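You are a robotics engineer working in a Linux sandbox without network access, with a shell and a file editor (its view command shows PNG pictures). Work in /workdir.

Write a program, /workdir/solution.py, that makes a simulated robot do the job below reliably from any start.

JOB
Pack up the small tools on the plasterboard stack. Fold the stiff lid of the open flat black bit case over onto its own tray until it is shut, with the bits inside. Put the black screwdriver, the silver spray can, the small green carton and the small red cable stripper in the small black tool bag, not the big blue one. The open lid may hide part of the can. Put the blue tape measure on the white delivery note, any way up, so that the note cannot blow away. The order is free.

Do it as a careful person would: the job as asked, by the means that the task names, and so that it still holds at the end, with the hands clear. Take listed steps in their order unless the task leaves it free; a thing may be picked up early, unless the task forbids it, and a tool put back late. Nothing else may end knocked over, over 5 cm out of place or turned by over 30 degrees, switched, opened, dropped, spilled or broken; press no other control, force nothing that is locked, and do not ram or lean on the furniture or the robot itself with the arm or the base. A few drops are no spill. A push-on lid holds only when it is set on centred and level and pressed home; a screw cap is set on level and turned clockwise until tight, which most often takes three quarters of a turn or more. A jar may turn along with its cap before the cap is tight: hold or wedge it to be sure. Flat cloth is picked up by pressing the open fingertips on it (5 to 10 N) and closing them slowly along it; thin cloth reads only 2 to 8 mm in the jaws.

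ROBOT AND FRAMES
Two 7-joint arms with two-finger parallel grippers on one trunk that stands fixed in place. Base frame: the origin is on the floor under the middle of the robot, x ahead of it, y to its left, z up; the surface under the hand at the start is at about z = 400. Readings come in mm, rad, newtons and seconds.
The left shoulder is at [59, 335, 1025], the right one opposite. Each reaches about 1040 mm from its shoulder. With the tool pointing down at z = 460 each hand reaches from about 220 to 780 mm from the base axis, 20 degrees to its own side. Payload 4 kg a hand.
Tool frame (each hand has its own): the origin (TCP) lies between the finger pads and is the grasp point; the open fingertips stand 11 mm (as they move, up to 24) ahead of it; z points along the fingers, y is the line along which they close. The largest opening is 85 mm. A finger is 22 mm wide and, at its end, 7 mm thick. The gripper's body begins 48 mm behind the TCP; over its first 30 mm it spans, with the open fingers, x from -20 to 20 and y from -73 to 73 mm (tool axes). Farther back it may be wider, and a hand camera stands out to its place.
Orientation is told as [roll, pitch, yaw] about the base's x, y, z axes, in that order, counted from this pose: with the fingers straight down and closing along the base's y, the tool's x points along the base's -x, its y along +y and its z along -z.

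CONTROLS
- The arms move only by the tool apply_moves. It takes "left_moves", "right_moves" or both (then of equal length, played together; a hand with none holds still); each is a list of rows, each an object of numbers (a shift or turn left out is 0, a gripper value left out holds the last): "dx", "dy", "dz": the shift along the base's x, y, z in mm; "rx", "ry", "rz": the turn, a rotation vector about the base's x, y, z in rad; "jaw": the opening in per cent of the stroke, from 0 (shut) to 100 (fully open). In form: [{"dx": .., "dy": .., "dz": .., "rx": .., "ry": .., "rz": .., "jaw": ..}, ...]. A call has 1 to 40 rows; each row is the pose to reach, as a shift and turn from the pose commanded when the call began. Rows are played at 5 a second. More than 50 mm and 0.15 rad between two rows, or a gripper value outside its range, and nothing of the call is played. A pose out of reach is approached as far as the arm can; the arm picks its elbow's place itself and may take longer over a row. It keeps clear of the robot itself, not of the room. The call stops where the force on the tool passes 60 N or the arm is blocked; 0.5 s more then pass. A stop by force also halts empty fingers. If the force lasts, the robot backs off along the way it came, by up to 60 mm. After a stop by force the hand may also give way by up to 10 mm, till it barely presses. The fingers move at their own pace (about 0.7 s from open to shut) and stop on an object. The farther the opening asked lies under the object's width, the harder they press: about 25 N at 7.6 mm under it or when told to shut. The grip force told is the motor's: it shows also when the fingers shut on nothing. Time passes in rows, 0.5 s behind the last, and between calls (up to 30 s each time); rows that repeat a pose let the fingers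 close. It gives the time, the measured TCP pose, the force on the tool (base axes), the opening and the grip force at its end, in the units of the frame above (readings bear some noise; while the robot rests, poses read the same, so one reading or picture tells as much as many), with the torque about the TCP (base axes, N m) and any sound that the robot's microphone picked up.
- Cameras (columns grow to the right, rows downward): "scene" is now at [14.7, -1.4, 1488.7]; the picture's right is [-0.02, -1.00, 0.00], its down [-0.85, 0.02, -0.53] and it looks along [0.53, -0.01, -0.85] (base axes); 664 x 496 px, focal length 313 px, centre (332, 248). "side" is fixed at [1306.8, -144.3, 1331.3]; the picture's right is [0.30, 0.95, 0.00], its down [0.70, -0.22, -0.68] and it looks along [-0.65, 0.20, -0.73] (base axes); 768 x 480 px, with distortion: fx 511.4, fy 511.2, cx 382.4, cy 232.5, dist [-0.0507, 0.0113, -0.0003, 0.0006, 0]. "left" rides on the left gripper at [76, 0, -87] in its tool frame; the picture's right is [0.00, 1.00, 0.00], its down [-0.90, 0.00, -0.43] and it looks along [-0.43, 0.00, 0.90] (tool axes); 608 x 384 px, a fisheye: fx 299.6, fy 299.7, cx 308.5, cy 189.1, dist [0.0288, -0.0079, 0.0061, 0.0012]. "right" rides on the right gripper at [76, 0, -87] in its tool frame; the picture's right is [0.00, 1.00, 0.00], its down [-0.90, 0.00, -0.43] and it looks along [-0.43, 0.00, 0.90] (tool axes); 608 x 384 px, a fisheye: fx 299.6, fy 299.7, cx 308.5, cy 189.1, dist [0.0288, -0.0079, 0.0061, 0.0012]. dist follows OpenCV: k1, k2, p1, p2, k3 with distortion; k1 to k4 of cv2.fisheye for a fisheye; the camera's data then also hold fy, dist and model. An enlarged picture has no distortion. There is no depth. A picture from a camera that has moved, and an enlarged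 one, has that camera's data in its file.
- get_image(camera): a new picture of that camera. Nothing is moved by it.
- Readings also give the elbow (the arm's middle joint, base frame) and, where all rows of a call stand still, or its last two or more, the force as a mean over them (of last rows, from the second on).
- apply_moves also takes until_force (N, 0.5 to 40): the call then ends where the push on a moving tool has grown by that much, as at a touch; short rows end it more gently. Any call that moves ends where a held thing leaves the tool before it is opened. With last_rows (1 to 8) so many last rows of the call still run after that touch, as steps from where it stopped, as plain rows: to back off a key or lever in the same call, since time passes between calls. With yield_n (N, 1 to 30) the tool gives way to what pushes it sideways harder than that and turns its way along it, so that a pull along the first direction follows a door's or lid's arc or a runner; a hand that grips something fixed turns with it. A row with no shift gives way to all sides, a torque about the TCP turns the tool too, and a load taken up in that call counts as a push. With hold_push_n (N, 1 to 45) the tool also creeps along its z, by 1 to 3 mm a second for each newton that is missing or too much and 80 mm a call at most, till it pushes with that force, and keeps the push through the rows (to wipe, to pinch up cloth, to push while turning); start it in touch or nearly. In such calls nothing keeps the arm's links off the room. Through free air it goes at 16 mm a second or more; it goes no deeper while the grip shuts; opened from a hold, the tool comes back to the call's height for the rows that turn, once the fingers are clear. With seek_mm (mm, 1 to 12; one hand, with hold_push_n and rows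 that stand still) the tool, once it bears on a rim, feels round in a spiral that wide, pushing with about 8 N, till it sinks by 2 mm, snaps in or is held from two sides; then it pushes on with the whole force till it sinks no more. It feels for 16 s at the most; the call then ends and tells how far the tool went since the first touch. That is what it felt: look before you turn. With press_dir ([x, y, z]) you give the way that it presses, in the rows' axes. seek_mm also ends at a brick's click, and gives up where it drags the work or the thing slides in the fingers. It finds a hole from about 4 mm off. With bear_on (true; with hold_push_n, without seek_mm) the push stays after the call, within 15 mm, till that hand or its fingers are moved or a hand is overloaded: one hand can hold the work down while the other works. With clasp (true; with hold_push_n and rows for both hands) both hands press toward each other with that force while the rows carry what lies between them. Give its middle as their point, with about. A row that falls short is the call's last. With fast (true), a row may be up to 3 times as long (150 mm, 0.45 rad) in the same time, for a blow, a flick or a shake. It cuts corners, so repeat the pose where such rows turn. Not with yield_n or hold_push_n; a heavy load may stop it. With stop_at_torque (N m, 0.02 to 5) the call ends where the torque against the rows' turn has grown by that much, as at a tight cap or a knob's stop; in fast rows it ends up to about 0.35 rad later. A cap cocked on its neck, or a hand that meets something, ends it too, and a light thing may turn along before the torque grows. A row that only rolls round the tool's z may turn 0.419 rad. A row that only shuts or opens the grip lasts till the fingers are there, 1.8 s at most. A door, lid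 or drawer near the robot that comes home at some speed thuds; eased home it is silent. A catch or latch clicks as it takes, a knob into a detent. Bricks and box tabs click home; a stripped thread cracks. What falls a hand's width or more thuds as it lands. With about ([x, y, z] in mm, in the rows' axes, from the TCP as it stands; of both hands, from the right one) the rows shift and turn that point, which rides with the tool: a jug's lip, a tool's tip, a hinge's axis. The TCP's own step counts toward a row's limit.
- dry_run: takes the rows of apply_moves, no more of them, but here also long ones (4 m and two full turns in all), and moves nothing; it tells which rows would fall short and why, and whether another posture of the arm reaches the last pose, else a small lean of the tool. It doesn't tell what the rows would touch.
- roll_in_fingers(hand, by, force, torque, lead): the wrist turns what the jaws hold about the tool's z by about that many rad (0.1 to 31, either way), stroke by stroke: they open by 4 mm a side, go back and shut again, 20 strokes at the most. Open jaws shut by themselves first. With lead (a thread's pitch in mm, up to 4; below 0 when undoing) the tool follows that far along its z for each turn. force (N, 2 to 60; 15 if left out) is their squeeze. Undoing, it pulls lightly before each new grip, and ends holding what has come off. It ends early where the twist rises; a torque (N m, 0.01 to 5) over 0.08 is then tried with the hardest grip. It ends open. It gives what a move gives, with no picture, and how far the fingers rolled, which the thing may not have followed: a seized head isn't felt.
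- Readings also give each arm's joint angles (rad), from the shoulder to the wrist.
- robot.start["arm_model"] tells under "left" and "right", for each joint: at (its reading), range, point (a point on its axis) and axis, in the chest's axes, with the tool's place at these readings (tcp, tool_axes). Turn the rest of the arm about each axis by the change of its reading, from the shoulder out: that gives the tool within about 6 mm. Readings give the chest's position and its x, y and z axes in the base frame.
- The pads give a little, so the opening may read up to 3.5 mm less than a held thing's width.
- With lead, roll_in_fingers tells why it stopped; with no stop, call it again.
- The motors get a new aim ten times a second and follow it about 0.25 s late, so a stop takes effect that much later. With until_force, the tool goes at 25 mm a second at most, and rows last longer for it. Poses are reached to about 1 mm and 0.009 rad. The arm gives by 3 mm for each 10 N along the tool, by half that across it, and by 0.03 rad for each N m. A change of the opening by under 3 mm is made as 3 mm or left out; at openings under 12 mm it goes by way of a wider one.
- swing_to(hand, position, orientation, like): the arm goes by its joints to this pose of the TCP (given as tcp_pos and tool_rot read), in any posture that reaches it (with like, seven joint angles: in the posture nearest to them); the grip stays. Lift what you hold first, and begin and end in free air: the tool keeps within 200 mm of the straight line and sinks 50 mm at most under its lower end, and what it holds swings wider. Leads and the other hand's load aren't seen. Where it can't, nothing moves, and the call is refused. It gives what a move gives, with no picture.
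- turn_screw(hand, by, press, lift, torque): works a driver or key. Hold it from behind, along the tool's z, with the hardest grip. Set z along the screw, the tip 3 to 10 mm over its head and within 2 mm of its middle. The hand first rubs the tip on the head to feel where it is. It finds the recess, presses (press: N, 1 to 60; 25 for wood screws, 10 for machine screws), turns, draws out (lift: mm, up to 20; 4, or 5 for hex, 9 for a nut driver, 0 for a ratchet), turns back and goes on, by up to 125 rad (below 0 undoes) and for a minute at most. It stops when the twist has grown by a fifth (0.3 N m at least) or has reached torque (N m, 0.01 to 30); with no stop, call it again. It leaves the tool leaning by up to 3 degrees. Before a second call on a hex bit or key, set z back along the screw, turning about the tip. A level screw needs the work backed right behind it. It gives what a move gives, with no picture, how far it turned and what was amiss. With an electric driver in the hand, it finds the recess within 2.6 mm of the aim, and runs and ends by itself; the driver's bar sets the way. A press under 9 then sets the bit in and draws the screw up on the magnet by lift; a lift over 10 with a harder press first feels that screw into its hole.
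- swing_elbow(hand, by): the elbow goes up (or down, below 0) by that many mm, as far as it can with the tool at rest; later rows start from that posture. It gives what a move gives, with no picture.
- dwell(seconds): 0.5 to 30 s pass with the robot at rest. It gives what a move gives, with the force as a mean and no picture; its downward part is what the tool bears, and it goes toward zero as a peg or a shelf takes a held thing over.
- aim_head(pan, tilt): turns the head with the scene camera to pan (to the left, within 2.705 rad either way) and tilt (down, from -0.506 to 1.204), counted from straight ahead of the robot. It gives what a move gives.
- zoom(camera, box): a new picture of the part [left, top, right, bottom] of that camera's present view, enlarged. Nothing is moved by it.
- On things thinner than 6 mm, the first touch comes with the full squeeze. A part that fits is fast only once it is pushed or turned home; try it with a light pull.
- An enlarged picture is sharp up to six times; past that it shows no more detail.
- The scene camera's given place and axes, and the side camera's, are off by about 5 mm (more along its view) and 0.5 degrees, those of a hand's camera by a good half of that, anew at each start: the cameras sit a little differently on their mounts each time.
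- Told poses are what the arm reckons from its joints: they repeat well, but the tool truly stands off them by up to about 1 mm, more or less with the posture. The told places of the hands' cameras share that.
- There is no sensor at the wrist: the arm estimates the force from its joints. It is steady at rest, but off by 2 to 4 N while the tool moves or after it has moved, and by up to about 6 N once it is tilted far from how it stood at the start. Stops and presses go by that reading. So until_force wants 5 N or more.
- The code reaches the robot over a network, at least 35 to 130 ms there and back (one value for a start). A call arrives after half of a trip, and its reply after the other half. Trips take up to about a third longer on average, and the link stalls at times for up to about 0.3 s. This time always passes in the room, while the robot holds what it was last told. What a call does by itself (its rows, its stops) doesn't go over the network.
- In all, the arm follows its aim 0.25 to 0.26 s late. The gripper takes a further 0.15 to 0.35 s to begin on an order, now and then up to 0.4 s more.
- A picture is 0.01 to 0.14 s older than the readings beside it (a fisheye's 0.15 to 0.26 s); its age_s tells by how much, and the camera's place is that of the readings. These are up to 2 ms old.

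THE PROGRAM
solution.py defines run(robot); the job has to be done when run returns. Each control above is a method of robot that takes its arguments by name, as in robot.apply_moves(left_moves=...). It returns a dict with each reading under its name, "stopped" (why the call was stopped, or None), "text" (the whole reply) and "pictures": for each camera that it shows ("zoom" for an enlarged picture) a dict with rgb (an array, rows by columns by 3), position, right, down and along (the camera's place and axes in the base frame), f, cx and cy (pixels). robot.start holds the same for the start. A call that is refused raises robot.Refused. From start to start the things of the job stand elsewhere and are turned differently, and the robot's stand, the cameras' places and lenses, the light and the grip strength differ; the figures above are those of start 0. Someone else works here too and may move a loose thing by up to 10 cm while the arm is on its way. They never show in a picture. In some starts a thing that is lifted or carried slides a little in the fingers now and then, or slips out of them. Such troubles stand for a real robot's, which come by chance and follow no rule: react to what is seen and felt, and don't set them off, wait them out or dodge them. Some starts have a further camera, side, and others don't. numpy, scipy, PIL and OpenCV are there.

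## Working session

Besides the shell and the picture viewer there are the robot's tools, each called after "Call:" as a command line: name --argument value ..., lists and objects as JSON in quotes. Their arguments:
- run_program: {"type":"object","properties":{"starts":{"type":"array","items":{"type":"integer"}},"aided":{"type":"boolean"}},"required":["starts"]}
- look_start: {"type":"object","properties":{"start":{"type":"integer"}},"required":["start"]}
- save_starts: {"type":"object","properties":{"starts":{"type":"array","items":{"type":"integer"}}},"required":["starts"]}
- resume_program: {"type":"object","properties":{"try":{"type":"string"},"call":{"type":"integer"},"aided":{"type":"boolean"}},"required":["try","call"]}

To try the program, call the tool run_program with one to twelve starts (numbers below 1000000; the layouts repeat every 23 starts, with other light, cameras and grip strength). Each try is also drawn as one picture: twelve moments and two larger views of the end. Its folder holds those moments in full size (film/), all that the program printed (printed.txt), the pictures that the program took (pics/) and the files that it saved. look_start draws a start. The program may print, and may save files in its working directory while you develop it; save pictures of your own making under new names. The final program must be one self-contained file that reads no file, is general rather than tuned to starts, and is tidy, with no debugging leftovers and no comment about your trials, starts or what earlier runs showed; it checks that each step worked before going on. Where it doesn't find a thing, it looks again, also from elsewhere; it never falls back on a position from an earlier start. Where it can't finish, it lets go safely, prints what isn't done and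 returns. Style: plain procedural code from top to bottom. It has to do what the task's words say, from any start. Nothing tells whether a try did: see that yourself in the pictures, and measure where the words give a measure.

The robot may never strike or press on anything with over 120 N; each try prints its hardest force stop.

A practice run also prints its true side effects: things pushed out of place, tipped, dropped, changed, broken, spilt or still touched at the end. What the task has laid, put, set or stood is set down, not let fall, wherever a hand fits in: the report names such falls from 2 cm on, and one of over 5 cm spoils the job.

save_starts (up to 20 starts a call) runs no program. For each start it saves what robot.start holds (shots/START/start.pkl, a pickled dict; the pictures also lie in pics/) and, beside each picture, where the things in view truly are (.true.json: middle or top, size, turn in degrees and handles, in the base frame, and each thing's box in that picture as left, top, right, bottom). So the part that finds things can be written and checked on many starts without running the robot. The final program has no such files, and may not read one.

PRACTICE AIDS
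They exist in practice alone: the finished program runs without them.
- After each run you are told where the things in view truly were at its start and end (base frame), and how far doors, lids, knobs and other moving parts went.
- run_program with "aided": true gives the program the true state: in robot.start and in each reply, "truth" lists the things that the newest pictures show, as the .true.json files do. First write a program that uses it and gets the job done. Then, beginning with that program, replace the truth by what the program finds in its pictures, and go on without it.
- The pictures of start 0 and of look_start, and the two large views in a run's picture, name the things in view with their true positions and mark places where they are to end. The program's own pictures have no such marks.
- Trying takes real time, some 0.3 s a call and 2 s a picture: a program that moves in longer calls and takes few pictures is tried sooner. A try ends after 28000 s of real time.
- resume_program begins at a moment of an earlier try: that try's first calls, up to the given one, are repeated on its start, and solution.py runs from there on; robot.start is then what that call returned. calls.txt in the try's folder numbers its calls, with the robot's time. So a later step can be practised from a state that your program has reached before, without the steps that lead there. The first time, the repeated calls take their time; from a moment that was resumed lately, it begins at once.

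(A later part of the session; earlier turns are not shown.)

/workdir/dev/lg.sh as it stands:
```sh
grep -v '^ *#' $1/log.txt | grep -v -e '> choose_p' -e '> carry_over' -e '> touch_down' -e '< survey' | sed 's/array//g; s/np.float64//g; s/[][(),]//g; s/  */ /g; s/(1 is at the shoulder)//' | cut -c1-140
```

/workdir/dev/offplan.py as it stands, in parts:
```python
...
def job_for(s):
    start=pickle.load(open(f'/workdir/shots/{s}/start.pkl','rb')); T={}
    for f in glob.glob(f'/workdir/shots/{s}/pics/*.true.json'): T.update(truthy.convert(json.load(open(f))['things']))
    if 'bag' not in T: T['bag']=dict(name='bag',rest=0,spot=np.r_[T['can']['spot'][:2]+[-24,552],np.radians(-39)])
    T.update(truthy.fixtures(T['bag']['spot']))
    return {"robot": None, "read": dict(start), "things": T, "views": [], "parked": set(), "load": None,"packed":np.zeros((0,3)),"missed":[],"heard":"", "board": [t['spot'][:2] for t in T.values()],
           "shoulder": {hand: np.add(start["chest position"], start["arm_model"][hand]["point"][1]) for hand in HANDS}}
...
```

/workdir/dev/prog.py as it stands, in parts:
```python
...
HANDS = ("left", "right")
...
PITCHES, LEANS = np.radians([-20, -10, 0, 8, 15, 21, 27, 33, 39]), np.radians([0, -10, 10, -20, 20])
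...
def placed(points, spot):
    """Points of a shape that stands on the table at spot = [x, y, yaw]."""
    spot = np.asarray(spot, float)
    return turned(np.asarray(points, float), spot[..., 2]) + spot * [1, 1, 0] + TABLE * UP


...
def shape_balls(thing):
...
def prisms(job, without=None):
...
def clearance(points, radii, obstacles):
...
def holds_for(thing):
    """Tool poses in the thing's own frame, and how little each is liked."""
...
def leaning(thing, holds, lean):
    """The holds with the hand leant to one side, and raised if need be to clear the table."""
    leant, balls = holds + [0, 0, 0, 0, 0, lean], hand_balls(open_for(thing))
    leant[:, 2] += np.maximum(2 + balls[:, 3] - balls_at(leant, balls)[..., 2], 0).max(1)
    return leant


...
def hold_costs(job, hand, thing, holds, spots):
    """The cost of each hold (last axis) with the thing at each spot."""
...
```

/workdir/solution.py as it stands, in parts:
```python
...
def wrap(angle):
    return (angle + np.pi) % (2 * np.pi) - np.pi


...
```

```bash
cd /workdir; for f in runs/0*/log.txt; do grep -n -B3 'left the' $f | grep '#' | sed "s/J \[[^]]*\]//; s/  */ /g" | cut -c1-150 | sed "s|^|$(basename $(dirname $f)) |"; done; cat dev/offplan.py; cat dev/truthy.py
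```

```text
011_start11 110: #86 133s apply left n=14 [734.0, 118.0, 637.0] w 22.0 0.0 F [1.4, 0.9, -0.7] heard: thud stopped in row 6 (left hand): the held thing left the to
011_start11 139- #115 178s apply left n=8 [711.0, 87.0, 429.0] w 58.3 0.1 F [0.8, -0.8, -0.1] 
011_start11 140- #116 180s apply left n=1 [711.0, 87.0, 429.0] w 29.9 22.5 F [0.8, -0.8, -0.2] 
011_start11 141: #117 182s apply left n=5 [711.0, 87.0, 454.0] w 19.1 0.1 F [0.5, -1.6, -0.7] stopped in row 5 (left hand): the held thing left the tool; the comm
011_start11 155- #129 194s apply left n=8 [712.0, 89.0, 428.0] w 58.3 0.0 F [1.2, -1.5, -0.9] 
011_start11 156- #130 196s apply left n=1 [712.0, 88.0, 428.0] w 29.9 22.2 F [0.5, -1.1, -0.7] 
011_start11 157: #131 198s apply left n=5 [711.0, 88.0, 455.0] w 19.1 0.1 F [0.9, -1.0, -1.9] stopped in row 5 (left hand): the held thing left the tool; the comm
011_start14 268: #204 352s apply left n=13 [672.0, 148.0, 613.0] w 38.9 0.0 F [0.0, -0.9, 0.5] heard: thud stopped in row 6 (left hand): the held thing left the t
012_start13 98- #71 120s apply left n=8 [544.0, 120.0, 428.0] w 59.2 0.0 F [0.1, 0.4, -1.0] 
012_start13 99- #72 122s apply left n=1 [544.0, 120.0, 429.0] w 33.6 42.0 F [-0.1, 0.3, -0.3] 
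012_start13 100: #73 124s apply left n=5 [543.0, 119.0, 454.0] w 21.2 0.0 F [-0.2, 0.0, -0.4] stopped in row 5 (left hand): the held thing left the tool; the comm
012_start13 291: #222 403s apply right n=15 [754.0, -198.0, 530.0] w 42.4 0.0 F [1.3, -1.3, 0.4] stopped in row 4 (right hand): the held thing left the tool; the 
012_start20 261- #192 320s apply left n=9 [514.0, -246.0, 434.0] w 78.5 0.1 F [-0.7, 0.2, -1.3] 
012_start20 262- #193 321s apply left n=1 [513.0, -245.0, 434.0] w 49.1 29.3 F [-1.1, 1.1, -0.6] 
012_start20 263: #194 323s apply left n=5 [514.0, -246.0, 464.0] w 40.3 0.5 F [0.7, -0.4, -0.5] stopped in row 5 (left hand): the held thing left the tool; the co
015_start27 152: #110 206s apply left n=15 [528.0, 180.0, 555.0] w 20.7 0.1 F [0.6, 1.5, -0.4] stopped in row 4 (left hand): the held thing left the tool; the com
import sys,pickle,json,glob,time; sys.path.insert(0,'/workdir/dev')
from prog import *
import truthy
np.set_printoptions(suppress=True,precision=2,linewidth=200)
def job_for(s):
    start=pickle.load(open(f'/workdir/shots/{s}/start.pkl','rb')); T={}
    for f in glob.glob(f'/workdir/shots/{s}/pics/*.true.json'): T.update(truthy.convert(json.load(open(f))['things']))
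    if 'bag' not in T: T['bag']=dict(name='bag',rest=0,spot=np.r_[T['can']['spot'][:2]+[-24,552],np.radians(-39)])
    T.update(truthy.fixtures(T['bag']['spot']))
    return {"robot": None, "read": dict(start), "things": T, "views": [], "parked": set(), "load": None,"packed":np.zeros((0,3)),"missed":[],"heard":"", "board": [t['spot'][:2] for t in T.values()],
           "shoulder": {hand: np.add(start["chest position"], start["arm_model"][hand]["point"][1]) for hand in HANDS}}
if __name__=='__main__':
  for s in map(int,sys.argv[1:]):
    job=job_for(s); job['parked']={'left','right'}; import prog; prog.in_reach=lambda *a:True; p=choose_fold(job,job['things']['case']); print('==',s,p['hand'],round(p['cost'],1),p['path'][0],p['path'][-1]); job['things']['case']['rest']=6
    for n in ("tape", "screwdriver", "stripper", "carton", "can"):
        t0=time.time(); th=job['things'][n]; P=plans_for(job,th)
        if not P: print(n,'NONE'); continue
        p=P[0]; g=goal_poses(job,th,p)[0]; bag=job['things']['bag']['spot']; gr=p['grasp']
        print(f"{n[:6]:6} {p['hand']:5} {p['cost']:.1f} n={len(P)}",p['hold'][[0,2,3,4]],gr[5].round(2),'relay' if p['relay'] is not None else '',p['relay'][0] if p['relay'] is not None else np.r_[turned(g[:3]-bag*[1,1,0],-bag[2]),wrap(g[3]-bag[2]),g[4:]],(way_out(job,th,p['hold'],gr)[1]-gr)[:2].round(),f'{time.time()-t0:.1f}s')
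        if n=='tape': th['spot']=job['things']['note']['spot']
        else: job['things'].pop(n)
import numpy as np
NAMES={'panel pins box':'carton','cable stripper':'stripper','flat screwdriver':'screwdriver','silicone spray can':'can','tape measure':'tape','delivery note':'note','bit case lid':'case','small tool bag':'bag'}
LID=(100,112,86,65,42,20,0)
def convert(truth):
    out={}
    for t in truth or []:
        n=NAMES.get(t['name'])
        if not n: continue
        rest=0
        if n=='case':
            a=np.array(t['axis']); y=np.arctan2(a[0],-a[1]); c=np.array(t['pivot'][:2])+57*np.array([np.cos(y),np.sin(y)]); spot=[*c,y]; rest=int(np.argmin(np.abs(np.array(LID)-t['now'])))
        elif n=='note':
            c=np.array(t['own_corners']); d=c[2]-c[1]; spot=[*t['centre'][:2],np.arctan2(d[1],d[0])]
        else:
            y=np.radians(t['yaw'])-(np.pi/2 if n=='can' else 0); spot=[*(t.get('centre') or t['top'])[:2],y]
            if n in('tape','carton') and 'foot_top_z' in t:
                h=t['foot_top_z'][1]-t['foot_top_z'][0]; rest=int(np.argmin(np.abs(np.array([67,32] if n=='tape' else [40,50,70])-h)))
        out[n]=dict(name=n,rest=rest,spot=np.array(spot,float),raw=t)
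    return out
def fixtures(bag):
    "blue bag and spool from the (unmoved) black bag"
    r=bag[2]-np.radians(6); c,s=np.cos(r),np.sin(r); f=lambda x,y,a:np.array([bag[0]+c*(x-302)-s*(y-707),bag[1]+s*(x-302)+c*(y-707),a+r])
    return {'spool':dict(name='spool',rest=0,spot=f(683,451,0)),'big bag':dict(name='big bag',rest=0,spot=f(963,158,np.radians(93)))}
```

```bash
cd /workdir/dev; cat > k7.py <<'E'
from offplan import *
import prog
rng=np.random.default_rng(0)
def has_take(job,thing):
    holds,_=holds_for(thing); best=np.inf
    for hand,lean in itertools.product(HANDS,LEANS):
        best=min(best,hold_costs(job,hand,thing,leaning(thing,holds,lean),thing['spot']).min())
        if best<np.inf: break
    return best
res={}
for s in range(23):
    job=job_for(s); job['things']['case']['rest']=6
    for n in ("tape","screwdriver","stripper","carton","can"):
        th=job['things'].get(n)
        if not th: print(s,n,'missing'); continue
        for k in range(12):
            a=rng.uniform(0,6.3); d=rng.uniform(40,100)
            t=dict(th,spot=th['spot']+np.r_[d*np.cos(a),d*np.sin(a),rng.uniform(-.3,.3)])
            b=shape_balls(t); gap=clearance(placed(b[:,:3],t['spot']),b[:,3],prisms(job,n))
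            if gap<5: continue
            j=dict(job,things=dict(job['things'],**{n:t}))
            ok=has_take(j,t)<np.inf
            # nearest obstacle
            res.setdefault(n,[]).append((ok,gap))
for n,v in res.items():
    v=np.array(v,float); print(n,len(v),'no take %.2f'%(1-v[:,0].mean()),'| gap>20: %.2f'%(1-v[v[:,1]>20,0].mean()),'| gap>40: %.2f'%(1-v[v[:,1]>40,0].mean()))
E
python3 k7.py
```

```text
tape 234 no take 0.02 | gap>20: 0.00 | gap>40: 0.00
screwdriver 252 no take 0.00 | gap>20: 0.00 | gap>40: 0.00
stripper 243 no take 0.05 | gap>20: 0.02 | gap>40: 0.01
carton 246 no take 0.00 | gap>20: 0.00 | gap>40: 0.00
can 45 no take 0.00 | gap>20: 0.00 | gap>40: 0.00
```

```bash
cd /workdir; cat > dev/sol_wrap.py <<'E'
import sys; sys.path.insert(0,'/workdir/dev')
import wrap
def run(robot): wrap.run(robot,use_truth=False)
E
cp dev/sol_wrap.py solution.py
```

```text
(no output)
```

Call:
run_program --starts '[35,37,39,40,41,42,43,44,45]' --aided true

```text
start 35: the program ran to its end; ended at 481 s after 228 calls; force stops 0; side effects: none; picture: runs/019_start35/film.png
truly, at the start (base frame, mm): bit case lid middle [644.0, -249.0, 468.0], turned to 100.0 degrees (shut 0.0, open 110.0); flat screwdriver middle [532.0, 93.0, 415.0], turned 150.0 degrees; small tool bag top [784.0, 286.0, 421.0], turned -39.0 degrees; silicone spray can middle [808.0, -266.0, 426.0], turned -81.0 degrees; cable stripper middle [507.0, -6.0, 413.0], turned -20.0 degrees; panel pins box middle [403.0, -256.0, 420.0], turned -86.0 degrees; tape measure middle [496.0, -306.0, 433.0], turned 31.0 degrees; delivery note middle [438.0, -113.0, 400.0], its own corners [[348.0, -120.0, 400.0], [415.0, -201.0, 400.0], [529.0, -107.0, 400.0],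 [462.0, -26.0, 400.0]], 100% lying open; frame sealant cartridge middle [681.0, -628.0, 570.0], turned -5.0 degrees; driver bit middle [564.0, -207.0, 407.0], turned -57.0 degrees; driver bit middle [577.0, -191.0, 407.0], turned -62.0 degrees
truly, at the end (base frame, mm): bit case lid middle [604.0, -183.0, 419.0], turned to -0.0 degrees (shut 0.0, open 110.0); flat screwdriver middle [746.0, 252.0, 443.0], turned 141.0 degrees; small tool bag top [784.0, 286.0, 421.0], turned -39.0 degrees; silicone spray can middle [757.0, 333.0, 474.0], turned -131.0 degrees; cable stripper middle [767.0, 293.0, 436.0], turned -40.0 degrees; panel pins box middle [823.0, 241.0, 467.0], turned -50.0 degrees; tape measure middle [440.0, -116.0, 434.0], turned 41.0 degrees; delivery note middle [437.0, -114.0, 400.0], its own corners [[347.0, -120.0, 400.0], [414.0, -201.0, 400.0], [528.0, -107.0, 400.0], [461.0, -26.0, 400.0]], 100% lying open
truly, parts that move: bit case lid turns from 0 (shut) to 110 (open) degrees: 100 at the start, -0 to 101.3 on the way, -0 at the end

start 37: the program ran to its end; ended at 559 s after 274 calls; force stops 0; side effects: none; picture: runs/019_start37/film.png
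truly, at the start (base frame, mm): bit case lid middle [644.0, -178.0, 468.0], turned to 100.0 degrees (shut 0.0, open 110.0); flat screwdriver middle [526.0, 146.0, 415.0], turned -22.0 degrees; small tool bag top [784.0, 357.0, 421.0], turned -39.0 degrees; silicone spray can middle [808.0, -195.0, 426.0], turned -81.0 degrees; cable stripper middle [707.0, 84.0, 413.0], turned -162.0 degrees; panel pins box middle [407.0, -319.0, 420.0], turned -142.0 degrees; tape measure middle [641.0, -248.0, 433.0], turned 172.0 degrees; delivery note middle [438.0, -42.0, 400.0], its own corners [[348.0, -49.0, 400.0], [415.0, -130.0, 400.0], [529.0, -36.0, 400.0], [462.0, 45.0, 400.0]], 100% lying open; driver bit middle [564.0, -136.0, 407.0], turned -57.0 degrees; driver bit middle [577.0, -120.0, 407.0], turned -62.0 degrees; driver bit middle [605.0, -116.0, 407.0], turned -52.0 degrees; bit case middle [603.0, -115.0, 405.0], turned -147.0 degrees; driver bit middle [621.0, -98.0, 407.0], turned -57.0 degrees; driver bit middle [635.0, -82.0, 407.0], turned -62.0 degrees
truly, at the end (base frame, mm): bit case lid middle [603.0, -111.0, 419.0], turned to -0.0 degrees (shut 0.0, open 110.0); flat screwdriver middle [843.0, 364.0, 464.0], turned -57.0 degrees; small tool bag top [784.0, 357.0, 421.0], turned -39.0 degrees; silicone spray can middle [736.0, 332.0, 456.0], turned -129.0 degrees; cable stripper middle [789.0, 347.0, 436.0], turned 144.0 degrees; panel pins box middle [820.0, 244.0, 459.0], turned -39.0 degrees; tape measure middle [441.0, -38.0, 434.0], turned 159.0 degrees; delivery note middle [438.0, -42.0, 400.0], its own corners [[348.0, -49.0, 400.0], [415.0, -130.0, 400.0], [529.0, -36.0, 400.0], [462.0, 45.0, 400.0]], 100% lying open
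truly, parts that move: bit case lid turns from 0 (shut) to 110 (open) degrees: 100 at the start, -0 to 101.5 on the way, -0 at the end

start 39: the program ran to its end; ended at 492 s after 236 calls; force stops 0; side effects: none; picture: runs/019_start39/film.png
truly, at the start (base frame, mm): bit case lid middle [679.0, -213.0, 468.0], turned to 100.0 degrees (shut 0.0, open 110.0); flat screwdriver middle [549.0, 80.0, 415.0], turned 137.0 degrees; small tool bag top [819.0, 322.0, 421.0], turned -39.0 degrees; silicone spray can middle [843.0, -230.0, 426.0], turned -81.0 degrees; cable stripper middle [707.0, 81.0, 413.0], turned 159.0 degrees; panel pins box middle [303.0, -107.0, 420.0], turned 149.0 degrees; tape measure middle [527.0, -434.0, 433.0], turned -107.0 degrees; delivery note middle [474.0, -78.0, 400.0], its own corners [[383.0, -84.0, 400.0], [450.0, -165.0, 400.0], [564.0, -71.0, 400.0], [498.0, 10.0, 400.0]], 100% lying open; frame sealant cartridge middle [717.0, -592.0, 570.0], turned -5.0 degrees
truly, at the end (base frame, mm): bit case lid middle [641.0, -147.0, 419.0], turned to -0.0 degrees (shut 0.0, open 110.0); flat screwdriver middle [829.0, 345.0, 463.0], turned 126.0 degrees; small tool bag top [819.0, 322.0, 421.0], turned -39.0 degrees; silicone spray can middle [775.0, 366.0, 468.0], turned -88.0 degrees; cable stripper middle [795.0, 335.0, 441.0], turned 154.0 degrees; panel pins box middle [891.0, 341.0, 473.0], turned -39.0 degrees; tape measure middle [475.0, -83.0, 433.0], turned -109.0 degrees; delivery note middle [474.0, -78.0, 400.0], its own corners [[383.0, -84.0, 400.0], [450.0, -165.0, 400.0], [564.0, -71.0, 400.0], [498.0, 10.0, 400.0]], 100% lying open
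truly, parts that move: bit case lid turns from 0 (shut) to 110 (open) degrees: 100 at the start, -0 to 101.8 on the way, -0 at the end

start 40: the program ran to its end; ended at 475 s after 225 calls; force stops 0; side effects: none; picture: runs/019_start40/film.png
truly, at the start (base frame, mm): bit case lid middle [714.0, -178.0, 468.0], turned to 100.0 degrees (shut 0.0, open 110.0); flat screwdriver middle [601.0, 106.0, 415.0], turned -45.0 degrees; silicone spray can middle [879.0, -194.0, 426.0], turned -81.0 degrees; cable stripper middle [827.0, 87.0, 413.0], turned -24.0 degrees; panel pins box middle [406.0, -113.0, 420.0], turned -8.0 degrees; tape measure middle [528.0, -308.0, 433.0], turned 13.0 degrees; delivery note middle [509.0, -42.0, 400.0], its own corners [[419.0, -49.0, 400.0], [485.0, -130.0, 400.0], [600.0, -36.0, 400.0], [533.0, 45.0, 400.0]], 100% lying open
truly, at the end (base frame, mm): bit case lid middle [677.0, -111.0, 419.0], turned to -0.0 degrees (shut 0.0, open 110.0); flat screwdriver middle [871.0, 346.0, 450.0], turned -34.0 degrees; small tool bag top [854.0, 357.0, 421.0], turned -39.0 degrees; silicone spray can middle [864.0, 430.0, 463.0], turned -127.0 degrees; cable stripper middle [874.0, 326.0, 436.0], turned -11.0 degrees; panel pins box middle [915.0, 337.0, 478.0], turned -20.0 degrees; tape measure middle [512.0, -41.0, 434.0], turned 9.0 degrees; delivery note middle [509.0, -42.0, 400.0], its own corners [[419.0, -49.0, 400.0], [485.0, -130.0, 400.0], [600.0, -36.0, 400.0], [533.0, 45.0, 400.0]], 100% lying open
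truly, parts that move: bit case lid turns from 0 (shut) to 110 (open) degrees: 100 at the start, -0 to 101.1 on the way, -0 at the end

start 41: the program ran to its end; ended at 433 s after 231 calls; force stops 0; side effects: none; picture: runs/019_start41/film.png
truly, at the start (base frame, mm): bit case lid middle [631.0, 279.0, 468.0], turned to 100.0 degrees (shut 0.0, open 110.0); flat screwdriver middle [306.0, 436.0, 415.0], turned -165.0 degrees; small tool bag top [352.0, 757.0, 421.0], turned 6.0 degrees; silicone spray can middle [759.0, 384.0, 426.0], turned -36.0 degrees; cable stripper middle [602.0, 649.0, 413.0], turned 103.0 degrees; panel pins box middle [444.0, 30.0, 420.0], turned -10.0 degrees; tape measure middle [546.0, 78.0, 433.0], turned -164.0 degrees; delivery note middle [390.0, 230.0, 400.0], its own corners [[331.0, 161.0, 400.0], [435.0, 151.0, 400.0], [449.0, 299.0, 400.0], [345.0, 309.0, 400.0]], 100% lying open
truly, at the end (base frame, mm): bit case lid middle [554.0, 297.0, 419.0], turned to -0.0 degrees (shut 0.0, open 110.0); flat screwdriver middle [339.0, 758.0, 449.0], turned 171.0 degrees; small tool bag top [352.0, 756.0, 421.0], turned 6.0 degrees; silicone spray can middle [299.0, 748.0, 472.0], turned 127.0 degrees; cable stripper middle [291.0, 697.0, 436.0], turned -165.0 degrees; panel pins box middle [418.0, 704.0, 459.0], turned -174.0 degrees; tape measure middle [393.0, 232.0, 433.0], turned 174.0 degrees; delivery note middle [390.0, 230.0, 400.0], its own corners [[330.0, 161.0, 400.0], [435.0, 151.0, 400.0], [449.0, 298.0, 400.0], [345.0, 309.0, 400.0]], 100% lying open
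truly, parts that move: bit case lid turns from 0 (shut) to 110 (open) degrees: 100 at the start, -0 to 101.3 on the way, -0 at the end

start 42: the program ran to its end; ended at 482 s after 244 calls; force stops 0; side effects: none; picture: runs/019_start42/film.png
truly, at the start (base frame, mm): bit case lid middle [679.0, -143.0, 468.0], turned to 100.0 degrees (shut 0.0, open 110.0); flat screwdriver middle [566.0, 141.0, 415.0], turned -45.0 degrees; small tool bag top [819.0, 392.0, 421.0], turned -39.0 degrees; silicone spray can middle [843.0, -159.0, 426.0], turned -81.0 degrees; cable stripper middle [781.0, 122.0, 413.0], turned -25.0 degrees; panel pins box middle [426.0, -139.0, 420.0], turned 42.0 degrees; tape measure middle [677.0, -255.0, 433.0], turned 0.0 degrees; delivery note middle [474.0, -7.0, 400.0], its own corners [[383.0, -13.0, 400.0], [450.0, -95.0, 400.0], [564.0, -1.0, 400.0], [498.0, 80.0, 400.0]], 100% lying open
truly, at the end (base frame, mm): bit case lid middle [642.0, -73.0, 419.0], turned to -0.0 degrees (shut 0.0, open 110.0); flat screwdriver middle [866.0, 441.0, 446.0], turned -41.0 degrees; small tool bag top [819.0, 392.0, 421.0], turned -39.0 degrees; silicone spray can middle [770.0, 436.0, 469.0], turned -98.0 degrees; cable stripper middle [806.0, 392.0, 436.0], turned -37.0 degrees; panel pins box middle [851.0, 347.0, 458.0], turned 152.0 degrees; tape measure middle [478.0, -4.0, 434.0], turned 9.0 degrees; delivery note middle [474.0, -7.0, 400.0], its own corners [[383.0, -13.0, 400.0], [450.0, -94.0, 400.0], [564.0, -1.0, 400.0], [498.0, 81.0, 400.0]], 100% lying open
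truly, parts that move: bit case lid turns from 0 (shut) to 110 (open) degrees: 100 at the start, -0 to 101.4 on the way, -0 at the end

start 43: the program ran to its end; ended at 526 s after 245 calls; force stops 0; side effects: none; picture: runs/019_start43/film.png
truly, at the start (base frame, mm): bit case lid middle [679.0, -143.0, 468.0], turned to 100.0 degrees (shut 0.0, open 110.0); flat screwdriver middle [564.0, 169.0, 415.0], turned -55.0 degrees; small tool bag top [819.0, 393.0, 421.0], turned -39.0 degrees; silicone spray can middle [843.0, -159.0, 426.0], turned -81.0 degrees; cable stripper middle [696.0, 180.0, 413.0], turned -91.0 degrees; panel pins box middle [483.0, -344.0, 420.0], turned 65.0 degrees; tape measure middle [576.0, -368.0, 433.0], turned -142.0 degrees; delivery note middle [474.0, -7.0, 400.0], its own corners [[383.0, -13.0, 400.0], [450.0, -94.0, 400.0], [564.0, 0.0, 400.0], [498.0, 81.0, 400.0]], 100% lying open; sheath scrap middle [677.0, 101.0, 403.0], turned -25.0 degrees; coiled wire offcut middle [660.0, 294.0, 402.0]; blue wire offcut middle [648.0, 361.0, 409.0]; water pump pliers middle [788.0, 353.0, 429.0], turned -39.0 degrees; small tool bag middle [819.0, 392.0, 497.0], turned -39.0 degrees; tape scrap middle [677.0, 20.0, 407.0], turned -45.0 degrees
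truly, at the end (base frame, mm): bit case lid middle [642.0, -76.0, 419.0], turned to -0.0 degrees (shut 0.0, open 110.0); flat screwdriver middle [802.0, 407.0, 443.0], turned 130.0 degrees; small tool bag top [819.0, 393.0, 421.0], turned -39.0 degrees; silicone spray can middle [786.0, 435.0, 477.0], turned -95.0 degrees; cable stripper middle [774.0, 419.0, 440.0], turned -38.0 degrees; panel pins box middle [846.0, 358.0, 475.0], turned 157.0 degrees; tape measure middle [475.0, -8.0, 434.0], turned -141.0 degrees; delivery note middle [474.0, -7.0, 400.0], its own corners [[383.0, -13.0, 400.0], [450.0, -94.0, 400.0], [564.0, 0.0, 400.0], [498.0, 81.0, 400.0]], 100% lying open
truly, parts that move: bit case lid turns from 0 (shut) to 110 (open) degrees: 100 at the start, -0 to 101.4 on the way, -0 at the end

start 44: the program ran to its end; ended at 691 s after 324 calls; force stops 0; side effects: bit case was pushed out of place; stack scrap was pushed out of place; stack scrap was pushed out of place; picture: runs/019_start44/film.png
truly, at the start (base frame, mm): bit case lid middle [679.0, -72.0, 468.0], turned to 100.0 degrees (shut 0.0, open 110.0); flat screwdriver middle [542.0, 213.0, 415.0], turned 142.0 degrees; small tool bag top [819.0, 463.0, 421.0], turned -39.0 degrees; silicone spray can middle [843.0, -88.0, 426.0], turned -81.0 degrees; cable stripper middle [772.0, 203.0, 413.0], turned -56.0 degrees; panel pins box middle [556.0, -133.0, 420.0], turned 101.0 degrees; tape measure middle [394.0, -115.0, 433.0], turned 102.0 degrees; delivery note middle [474.0, 64.0, 400.0], its own corners [[383.0, 57.0, 400.0], [450.0, -24.0, 400.0], [564.0, 70.0, 400.0], [498.0, 151.0, 400.0]], 100% lying open
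truly, at the end (base frame, mm): bit case lid middle [767.0, 153.0, 433.0], turned to -0.0 degrees (shut 0.0, open 110.0); flat screwdriver middle [854.0, 448.0, 457.0], turned -21.0 degrees; silicone spray can middle [840.0, 527.0, 467.0], turned -136.0 degrees; cable stripper middle [879.0, 501.0, 434.0], turned -38.0 degrees; panel pins box middle [904.0, 433.0, 484.0], turned -29.0 degrees; tape measure middle [481.0, 70.0, 434.0], turned 99.0 degrees; delivery note middle [474.0, 64.0, 400.0], its own corners [[384.0, 58.0, 400.0], [450.0, -24.0, 400.0], [565.0, 70.0, 400.0], [499.0, 151.0, 400.0]], 100% lying open
truly, parts that move: bit case lid turns from 0 (shut) to 110 (open) degrees: 100 at the start, -0 to 108.9 on the way, -0 at the end; socket set box left catch turns from 0 (shut) to 70 (open) degrees: 0 at the start, 0 to 0 on the way, 0 at the end

start 45: the program ran to its end; ended at 500 s after 247 calls; force stops 0; side effects: none; picture: runs/019_start45/film.png
truly, at the start (base frame, mm): bit case lid middle [644.0, -178.0, 468.0], turned to 100.0 degrees (shut 0.0, open 110.0); flat screwdriver middle [486.0, 101.0, 415.0], turned 120.0 degrees; silicone spray can middle [808.0, -195.0, 426.0], turned -81.0 degrees; cable stripper middle [725.0, 78.0, 413.0], turned 23.0 degrees; panel pins box middle [295.0, -248.0, 420.0], turned 122.0 degrees; tape measure middle [541.0, -361.0, 433.0], turned 146.0 degrees; delivery note middle [438.0, -42.0, 400.0], its own corners [[348.0, -49.0, 400.0], [415.0, -130.0, 400.0], [529.0, -36.0, 400.0], [462.0, 45.0, 400.0]], 100% lying open
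truly, at the end (base frame, mm): bit case lid middle [603.0, -109.0, 419.0], turned to -0.0 degrees (shut 0.0, open 110.0); flat screwdriver middle [789.0, 379.0, 463.0], turned 127.0 degrees; small tool bag top [784.0, 357.0, 421.0], turned -39.0 degrees; silicone spray can middle [820.0, 408.0, 462.0], turned -128.0 degrees; cable stripper middle [789.0, 346.0, 440.0], turned -52.0 degrees; panel pins box middle [838.0, 354.0, 502.0], turned 163.0 degrees; tape measure middle [439.0, -37.0, 434.0], turned 159.0 degrees; delivery note middle [438.0, -42.0, 400.0], its own corners [[348.0, -49.0, 400.0], [415.0, -130.0, 400.0], [529.0, -36.0, 400.0], [462.0, 45.0, 400.0]], 100% lying open
truly, parts that move: bit case lid turns from 0 (shut) to 110 (open) degrees: 100 at the start, -0 to 101.5 on the way, -0 at the end
```

```bash
cd /workdir; sed -n '1,/> deliver tape/p' runs/019_start44/log.txt | sed 's/array//g; s/np.float64//g; s/J \[[^]]*\]//; s/[][(),]//g; s/  */ /g' | cut -c1-190 | tail -n +12
```

```text
 find bag 0 1 2 3 4 5 828.06 461.27 2.42 0 0.33 true 819. 463. -0.68 0 2.8s
 find big bag 0 1 2 3 4 5 901.49 -394.28 0.83 0 0.25 true 898.2 -392.6 0.84 0 1.4s
 find spool 0 1 2 3 4 5 913.24 10.45 0.02 0 0.38 true 907.39 12.57 -0.79 0 0.7s
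 find case 0 1 2 3 4 5 644.84 -9.57 5.28 6 0.37 true 638.18 -8.05 2.14 0 5.5s
 find note 0 1 2 3 4 5 481.13 64.38 0.68 0 0.61 true 474. 64. 0.69 0 1.0s
 find carton 0 1 2 3 4 5 557.15 -133.65 1.76 0 0.48 true 556. -133. 1.76 0 1.1s
 find stripper 0 1 2 3 4 5 774.89 202.1 2.18 0 0.53 true 772. 203. -0.98 0 0.6s
 find tape 0 1 2 3 4 5 399.95 -113.96 1.79 0 0.51 true 394. -115. 1.78 0 1.2s
 find screwdriver 0 1 2 3 4 5 545.35 214.28 2.46 0 0.34 true 542. 213. 2.48 0 1.8s
 find can 0 1 2 3 4 5 854.83 -80.89 0.15 0 0.17 true 843. -88. -2.98 0 2.4s
 < take_stock None cpu 19.3
 > shut_case
 > press_lid
 > choose_path case
 < choose_path 'right' 1.0 631.53 11.34 518.07 -1. 0. 0. 664.27 -40.08 456.91 -1. 0. 0. cpu 0.1
 #16 56s apply right n=25 632.0 12.0 632.0 w 85.3 0.1 F 0.4 1.7 -1.1 
 find case 6 640.83 -14.89 5.3 6 0.5 true 638.18 -8.05 2.14 0 0.7s
 > choose_path case
 < choose_path 'right' 0.2 627.08 5.73 518.07 -0.98 0. 0. 660.89 -45. 456.91 -0.98 0. 0. cpu 0.1
 #19 60s apply right n=1 632.0 11.0 632.0 w 0.0 22.9 F 0.4 1.3 -1.0 
 #20 61s apply right n=4 626.0 5.0 548.0 w 0.0 22.6 F 0.9 2.9 0.1 
 find case 7 643.72 -13.76 5.3 6 0.38 true 638.18 -8.05 2.14 0 0.7s
 #22 64s apply right n=7 627.0 6.0 518.0 w 0.0 22.2 F 0.9 3.2 0.0 
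 #23 68s apply right n=14 662.0 -45.0 457.0 w 0.0 22.2 F 0.8 2.8 0.0 
 #24 72s apply right n=15 664.0 -43.0 435.0 w 0.0 17.6 F -0.5 1.7 1.8 stopped in row 15 right hand: the force on the tool changed by as much as was asked; the commanded pose now 
 #25 74s apply right n=6 666.0 -42.0 435.0 w 0.0 18.3 F -5.6 -1.9 19.9 
 #26 76s apply right n=7 666.0 -42.0 434.0 w 0.0 17.9 F -7.9 -2.7 36.0 
 #27 77s apply right n=5 656.0 -48.0 576.0 w 0.0 22.6 F 0.0 1.4 0.5 
 #28 79s apply right n=1 656.0 -48.0 576.0 w 84.7 0.0 F -0.4 0.9 -0.6 
 find case 8 639.17 -20.87 5.28 6 0.37 true 633.84 -12.63 2.13 0 0.9s
 < press_lid False cpu 2.9
 > press_lid
 > choose_path case
 < choose_path 'right' 0.1 625.86 0.04 518.07 -1. 0. 0. 658.61 -51.38 456.91 -1. 0. 0. cpu 0.1
 #31 82s apply right n=5 626.0 0.0 619.0 w 84.7 0.2 F 1.7 1.1 0.7 
 find case 9 637.24 -17.83 5.28 6 0.54 true 633.84 -12.63 2.13 0 0.6s
 > choose_path case
 < choose_path 'right' 0.1 623.93 3.07 518.07 -1. 0. 0. 656.67 -48.34 456.91 -1. 0. 0. cpu 0.1
 #34 85s apply right n=1 626.0 0.0 618.0 w 0.0 20.9 F 1.8 0.9 0.6 
 #35 86s apply right n=4 624.0 3.0 548.0 w 0.0 20.7 F 0.5 2.5 -0.3 
 find case 10 640.85 -18.04 5.28 6 0.39 true 633.84 -12.63 2.13 0 0.8s
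 #37 89s apply right n=7 624.0 4.0 518.0 w 0.0 20.5 F 1.1 1.0 0.0 
 #38 94s apply right n=14 656.0 -48.0 457.0 w 0.0 20.2 F -0.5 1.4 1.7 
 #39 97s apply right n=15 660.0 -46.0 435.0 w 0.0 17.7 F -4.6 -1.5 18.9 
 #40 99s apply right n=7 661.0 -46.0 435.0 w 0.0 17.9 F -9.7 -3.8 36.0 
 #41 101s apply right n=7 663.0 -45.0 434.0 w 0.0 18.1 F -13.5 -4.6 52.7 
 #42 103s apply right n=5 648.0 -53.0 565.0 w 0.0 20.2 F -1.3 0.8 1.6 
 #43 105s apply right n=1 648.0 -53.0 564.0 w 85.3 0.2 F 0.4 1.2 1.2 
 find case 11 631.23 -33.48 5.28 6 0.31 true 624.25 -19.38 2.12 0 0.6s
 < press_lid False cpu 2.7
 > press_lid
 > choose_path case
 < choose_path 'right' 0.0 617.91 -12.57 518.07 -1. 0. 0. 650.66 -63.99 456.91 -1. 0. 0. cpu 0.1
 #46 107s apply right n=5 618.0 -13.0 618.0 w 85.3 0.1 F -0.5 0.4 -0.7 
 find case 12 628.1 -25.79 5.28 6 0.5 true 624.25 -19.38 2.12 0 0.6s
 > choose_path case
 < choose_path 'right' 0.0 614.78 -4.88 518.07 -1. 0. 0. 647.53 -56.3 456.91 -1. 0. 0. cpu 0.1
 #49 110s apply right n=1 618.0 -13.0 618.0 w 0.0 22.5 F 0.0 0.4 -0.7 
 #50 111s apply right n=4 615.0 -5.0 548.0 w 0.0 22.5 F 1.0 1.1 2.1 
 find case 13 627.01 -27.16 5.26 6 0.37 true 624.25 -19.38 2.12 0 0.6s
 #52 114s apply right n=7 615.0 -4.0 518.0 w 0.0 22.8 F 0.6 2.6 0.6 
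 #53 118s apply right n=14 648.0 -57.0 457.0 w 0.0 22.5 F 0.4 1.4 0.9 
 #54 122s apply right n=15 650.0 -55.0 435.0 w 0.0 17.9 F -1.9 1.8 3.3 stopped in row 15 right hand: the force on the tool changed by as much as was asked; the commanded pose now 
 #55 124s apply right n=7 653.0 -53.0 435.0 w 0.0 17.6 F -6.0 -1.5 20.7 
 #56 126s apply right n=7 653.0 -53.0 435.0 w 0.0 18.1 F -6.7 -2.0 34.9 
 #57 128s apply right n=5 642.0 -59.0 576.0 w 0.0 22.9 F 0.1 2.4 -0.4 
 #58 130s apply right n=1 642.0 -59.0 576.0 w 85.3 0.1 F 0.2 2.4 -0.4 
 find case 14 625.86 -31.92 5.26 6 0.4 true 620.93 -22.97 2.11 0 0.9s
 < press_lid False cpu 2.7
 > press_lid
 > choose_path case
 < choose_path 'right' 0.0 613.02 -10.72 518.07 -1.03 0. 0. 644.6 -62.86 456.91 -1.03 0. 0. cpu 0.1
 #61 132s apply right n=5 613.0 -11.0 618.0 w 85.3 0.1 F 1.6 1.1 0.3 
 find case 15 625.86 -31.92 5.24 6 0.47 true 620.93 -22.97 2.11 0 0.9s
 > choose_path case
 < choose_path 'right' 0.0 613.47 -10.45 518.07 -1.05 0. 0. 643.95 -63.25 456.91 -1.05 0. 0. cpu 0.1
 #64 136s apply right n=1 613.0 -11.0 618.0 w 0.0 22.8 F 1.6 0.9 0.2 
 #65 137s apply right n=4 613.0 -10.0 547.0 w 0.0 23.1 F -0.1 1.3 0.0 
 find case 16 622.81 -30.69 5.26 6 0.41 true 620.93 -22.97 2.11 0 0.7s
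 #67 140s apply right n=7 614.0 -11.0 519.0 w 0.0 22.8 F 0.2 2.7 1.0 
 #68 144s apply right n=14 644.0 -63.0 457.0 w 0.0 22.6 F 0.6 1.6 -0.4 
 #69 148s apply right n=15 647.0 -62.0 435.0 w 0.0 18.4 F 1.4 1.4 1.2 stopped in row 15 right hand: the force on the tool changed by as much as was asked; the commanded pose now 
 #70 150s apply right n=7 648.0 -61.0 435.0 w 0.0 18.1 F -3.9 -0.9 21.5 
 #71 152s apply right n=7 648.0 -61.0 434.0 w 0.0 17.6 F -7.1 -3.2 38.4 
 #72 154s apply right n=5 639.0 -65.0 575.0 w 0.0 22.7 F -0.4 1.2 0.8 
 #73 155s apply right n=1 640.0 -65.0 576.0 w 85.3 0.0 F 0.3 1.6 1.3 
 find case 17 624.32 -33.05 5.23 6 0.39 true 620.03 -24.34 2.08 0 0.7s
 < press_lid False cpu 3.1
 > press_lid
 > choose_path case
 < choose_path 'right' 0.0 611.96 -11.56 518.07 -1.05 0. 0. 642.35 -64.41 456.91 -1.05 0. 0. cpu 0.1
 #76 158s apply right n=5 612.0 -11.0 618.0 w 85.3 0.0 F 0.6 0.1 -0.7 
 find case 18 623.61 -29.41 5.23 6 0.44 true 620.03 -24.34 2.08 0 0.8s
 > choose_path case
 < choose_path 'right' 0.0 611.26 -7.93 518.07 -1.05 0. 0. 641.64 -60.78 456.91 -1.05 0. 0. cpu 0.1
 #79 161s apply right n=1 612.0 -12.0 618.0 w 0.0 21.2 F 1.2 0.2 0.1 
 #80 163s apply right n=4 612.0 -8.0 548.0 w 0.0 22.1 F -0.8 1.9 1.2 
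 find case 19 622.8 -31.95 5.24 6 0.39 true 620.03 -24.34 2.08 0 0.8s
 #82 166s apply right n=8 611.0 -8.0 517.0 w 0.0 21.9 F 0.2 0.5 0.9 
 #83 170s apply right n=14 641.0 -60.0 457.0 w 0.0 22.0 F -0.7 1.0 0.5 
 #84 174s apply right n=15 646.0 -59.0 435.0 w 0.0 18.0 F -1.3 0.2 2.8 stopped in row 15 right hand: the force on the tool changed by as much as was asked; the commanded pose now 
 #85 176s apply right n=7 646.0 -58.0 435.0 w 0.0 17.5 F -6.6 -3.8 21.8 
 #86 178s apply right n=7 647.0 -58.0 434.0 w 0.0 18.1 F -8.1 -4.0 36.4 
 #87 179s apply right n=5 637.0 -63.0 576.0 w 0.0 21.7 F 0.6 0.0 0.9 
 #88 181s apply right n=1 637.0 -63.0 576.0 w 84.7 0.0 F 0.6 0.0 1.2 
 find case 20 620.07 -35.68 5.22 6 0.36 true 615.71 -25.96 2.07 0 0.7s
 < press_lid False cpu 2.9
 > press_lid
 > choose_path case
 < choose_path 'right' 0.0 608.13 -13.97 518.07 -1.07 0. 0. 637.5 -67.38 456.91 -1.07 0. 0. cpu 0.1
 #91 184s apply right n=5 608.0 -14.0 619.0 w 84.7 0.1 F 0.5 0.5 2.0 
 find case 21 621.7 -36.16 5.22 6 0.42 true 615.71 -25.96 2.07 0 0.8s
 > choose_path case
 < choose_path 'right' 0.0 609.76 -14.44 518.07 -1.07 0. 0. 639.13 -67.86 456.91 -1.07 0. 0. cpu 0.1
 #94 187s apply right n=1 608.0 -14.0 619.0 w 0.0 20.4 F 0.5 0.4 1.9 
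 #95 188s apply right n=4 609.0 -14.0 548.0 w 0.0 19.8 F 0.0 2.5 1.0 
 find case 22 618.8 -34.38 5.21 6 0.37 true 615.71 -25.96 2.07 0 0.7s
 #97 191s apply right n=7 610.0 -15.0 518.0 w 0.0 19.6 F -0.6 1.0 1.2 
 #98 196s apply right n=14 639.0 -67.0 457.0 w 0.0 20.3 F 0.9 0.0 1.6 
 #99 199s apply right n=15 645.0 -65.0 435.0 w 0.0 18.5 F -1.5 0.9 17.4 
 #100 201s apply right n=7 645.0 -65.0 435.0 w 0.0 17.5 F -4.6 -0.7 35.6 
 #101 203s apply right n=7 645.0 -65.0 435.0 w 0.0 17.7 F -5.5 -2.8 52.0 
 #102 205s apply right n=5 627.0 -74.0 564.0 w 0.0 20.6 F -0.1 0.9 1.0 
 #103 207s apply right n=1 627.0 -74.0 564.0 w 85.3 0.0 F 0.0 0.9 1.0 
 find case 23 608.94 -40.03 5.22 6 0.33 true 603.71 -24.96 2.07 0 0.6s
 < press_lid False cpu 2.8
 < shut_case False cpu 17.0
 > deliver tape
```

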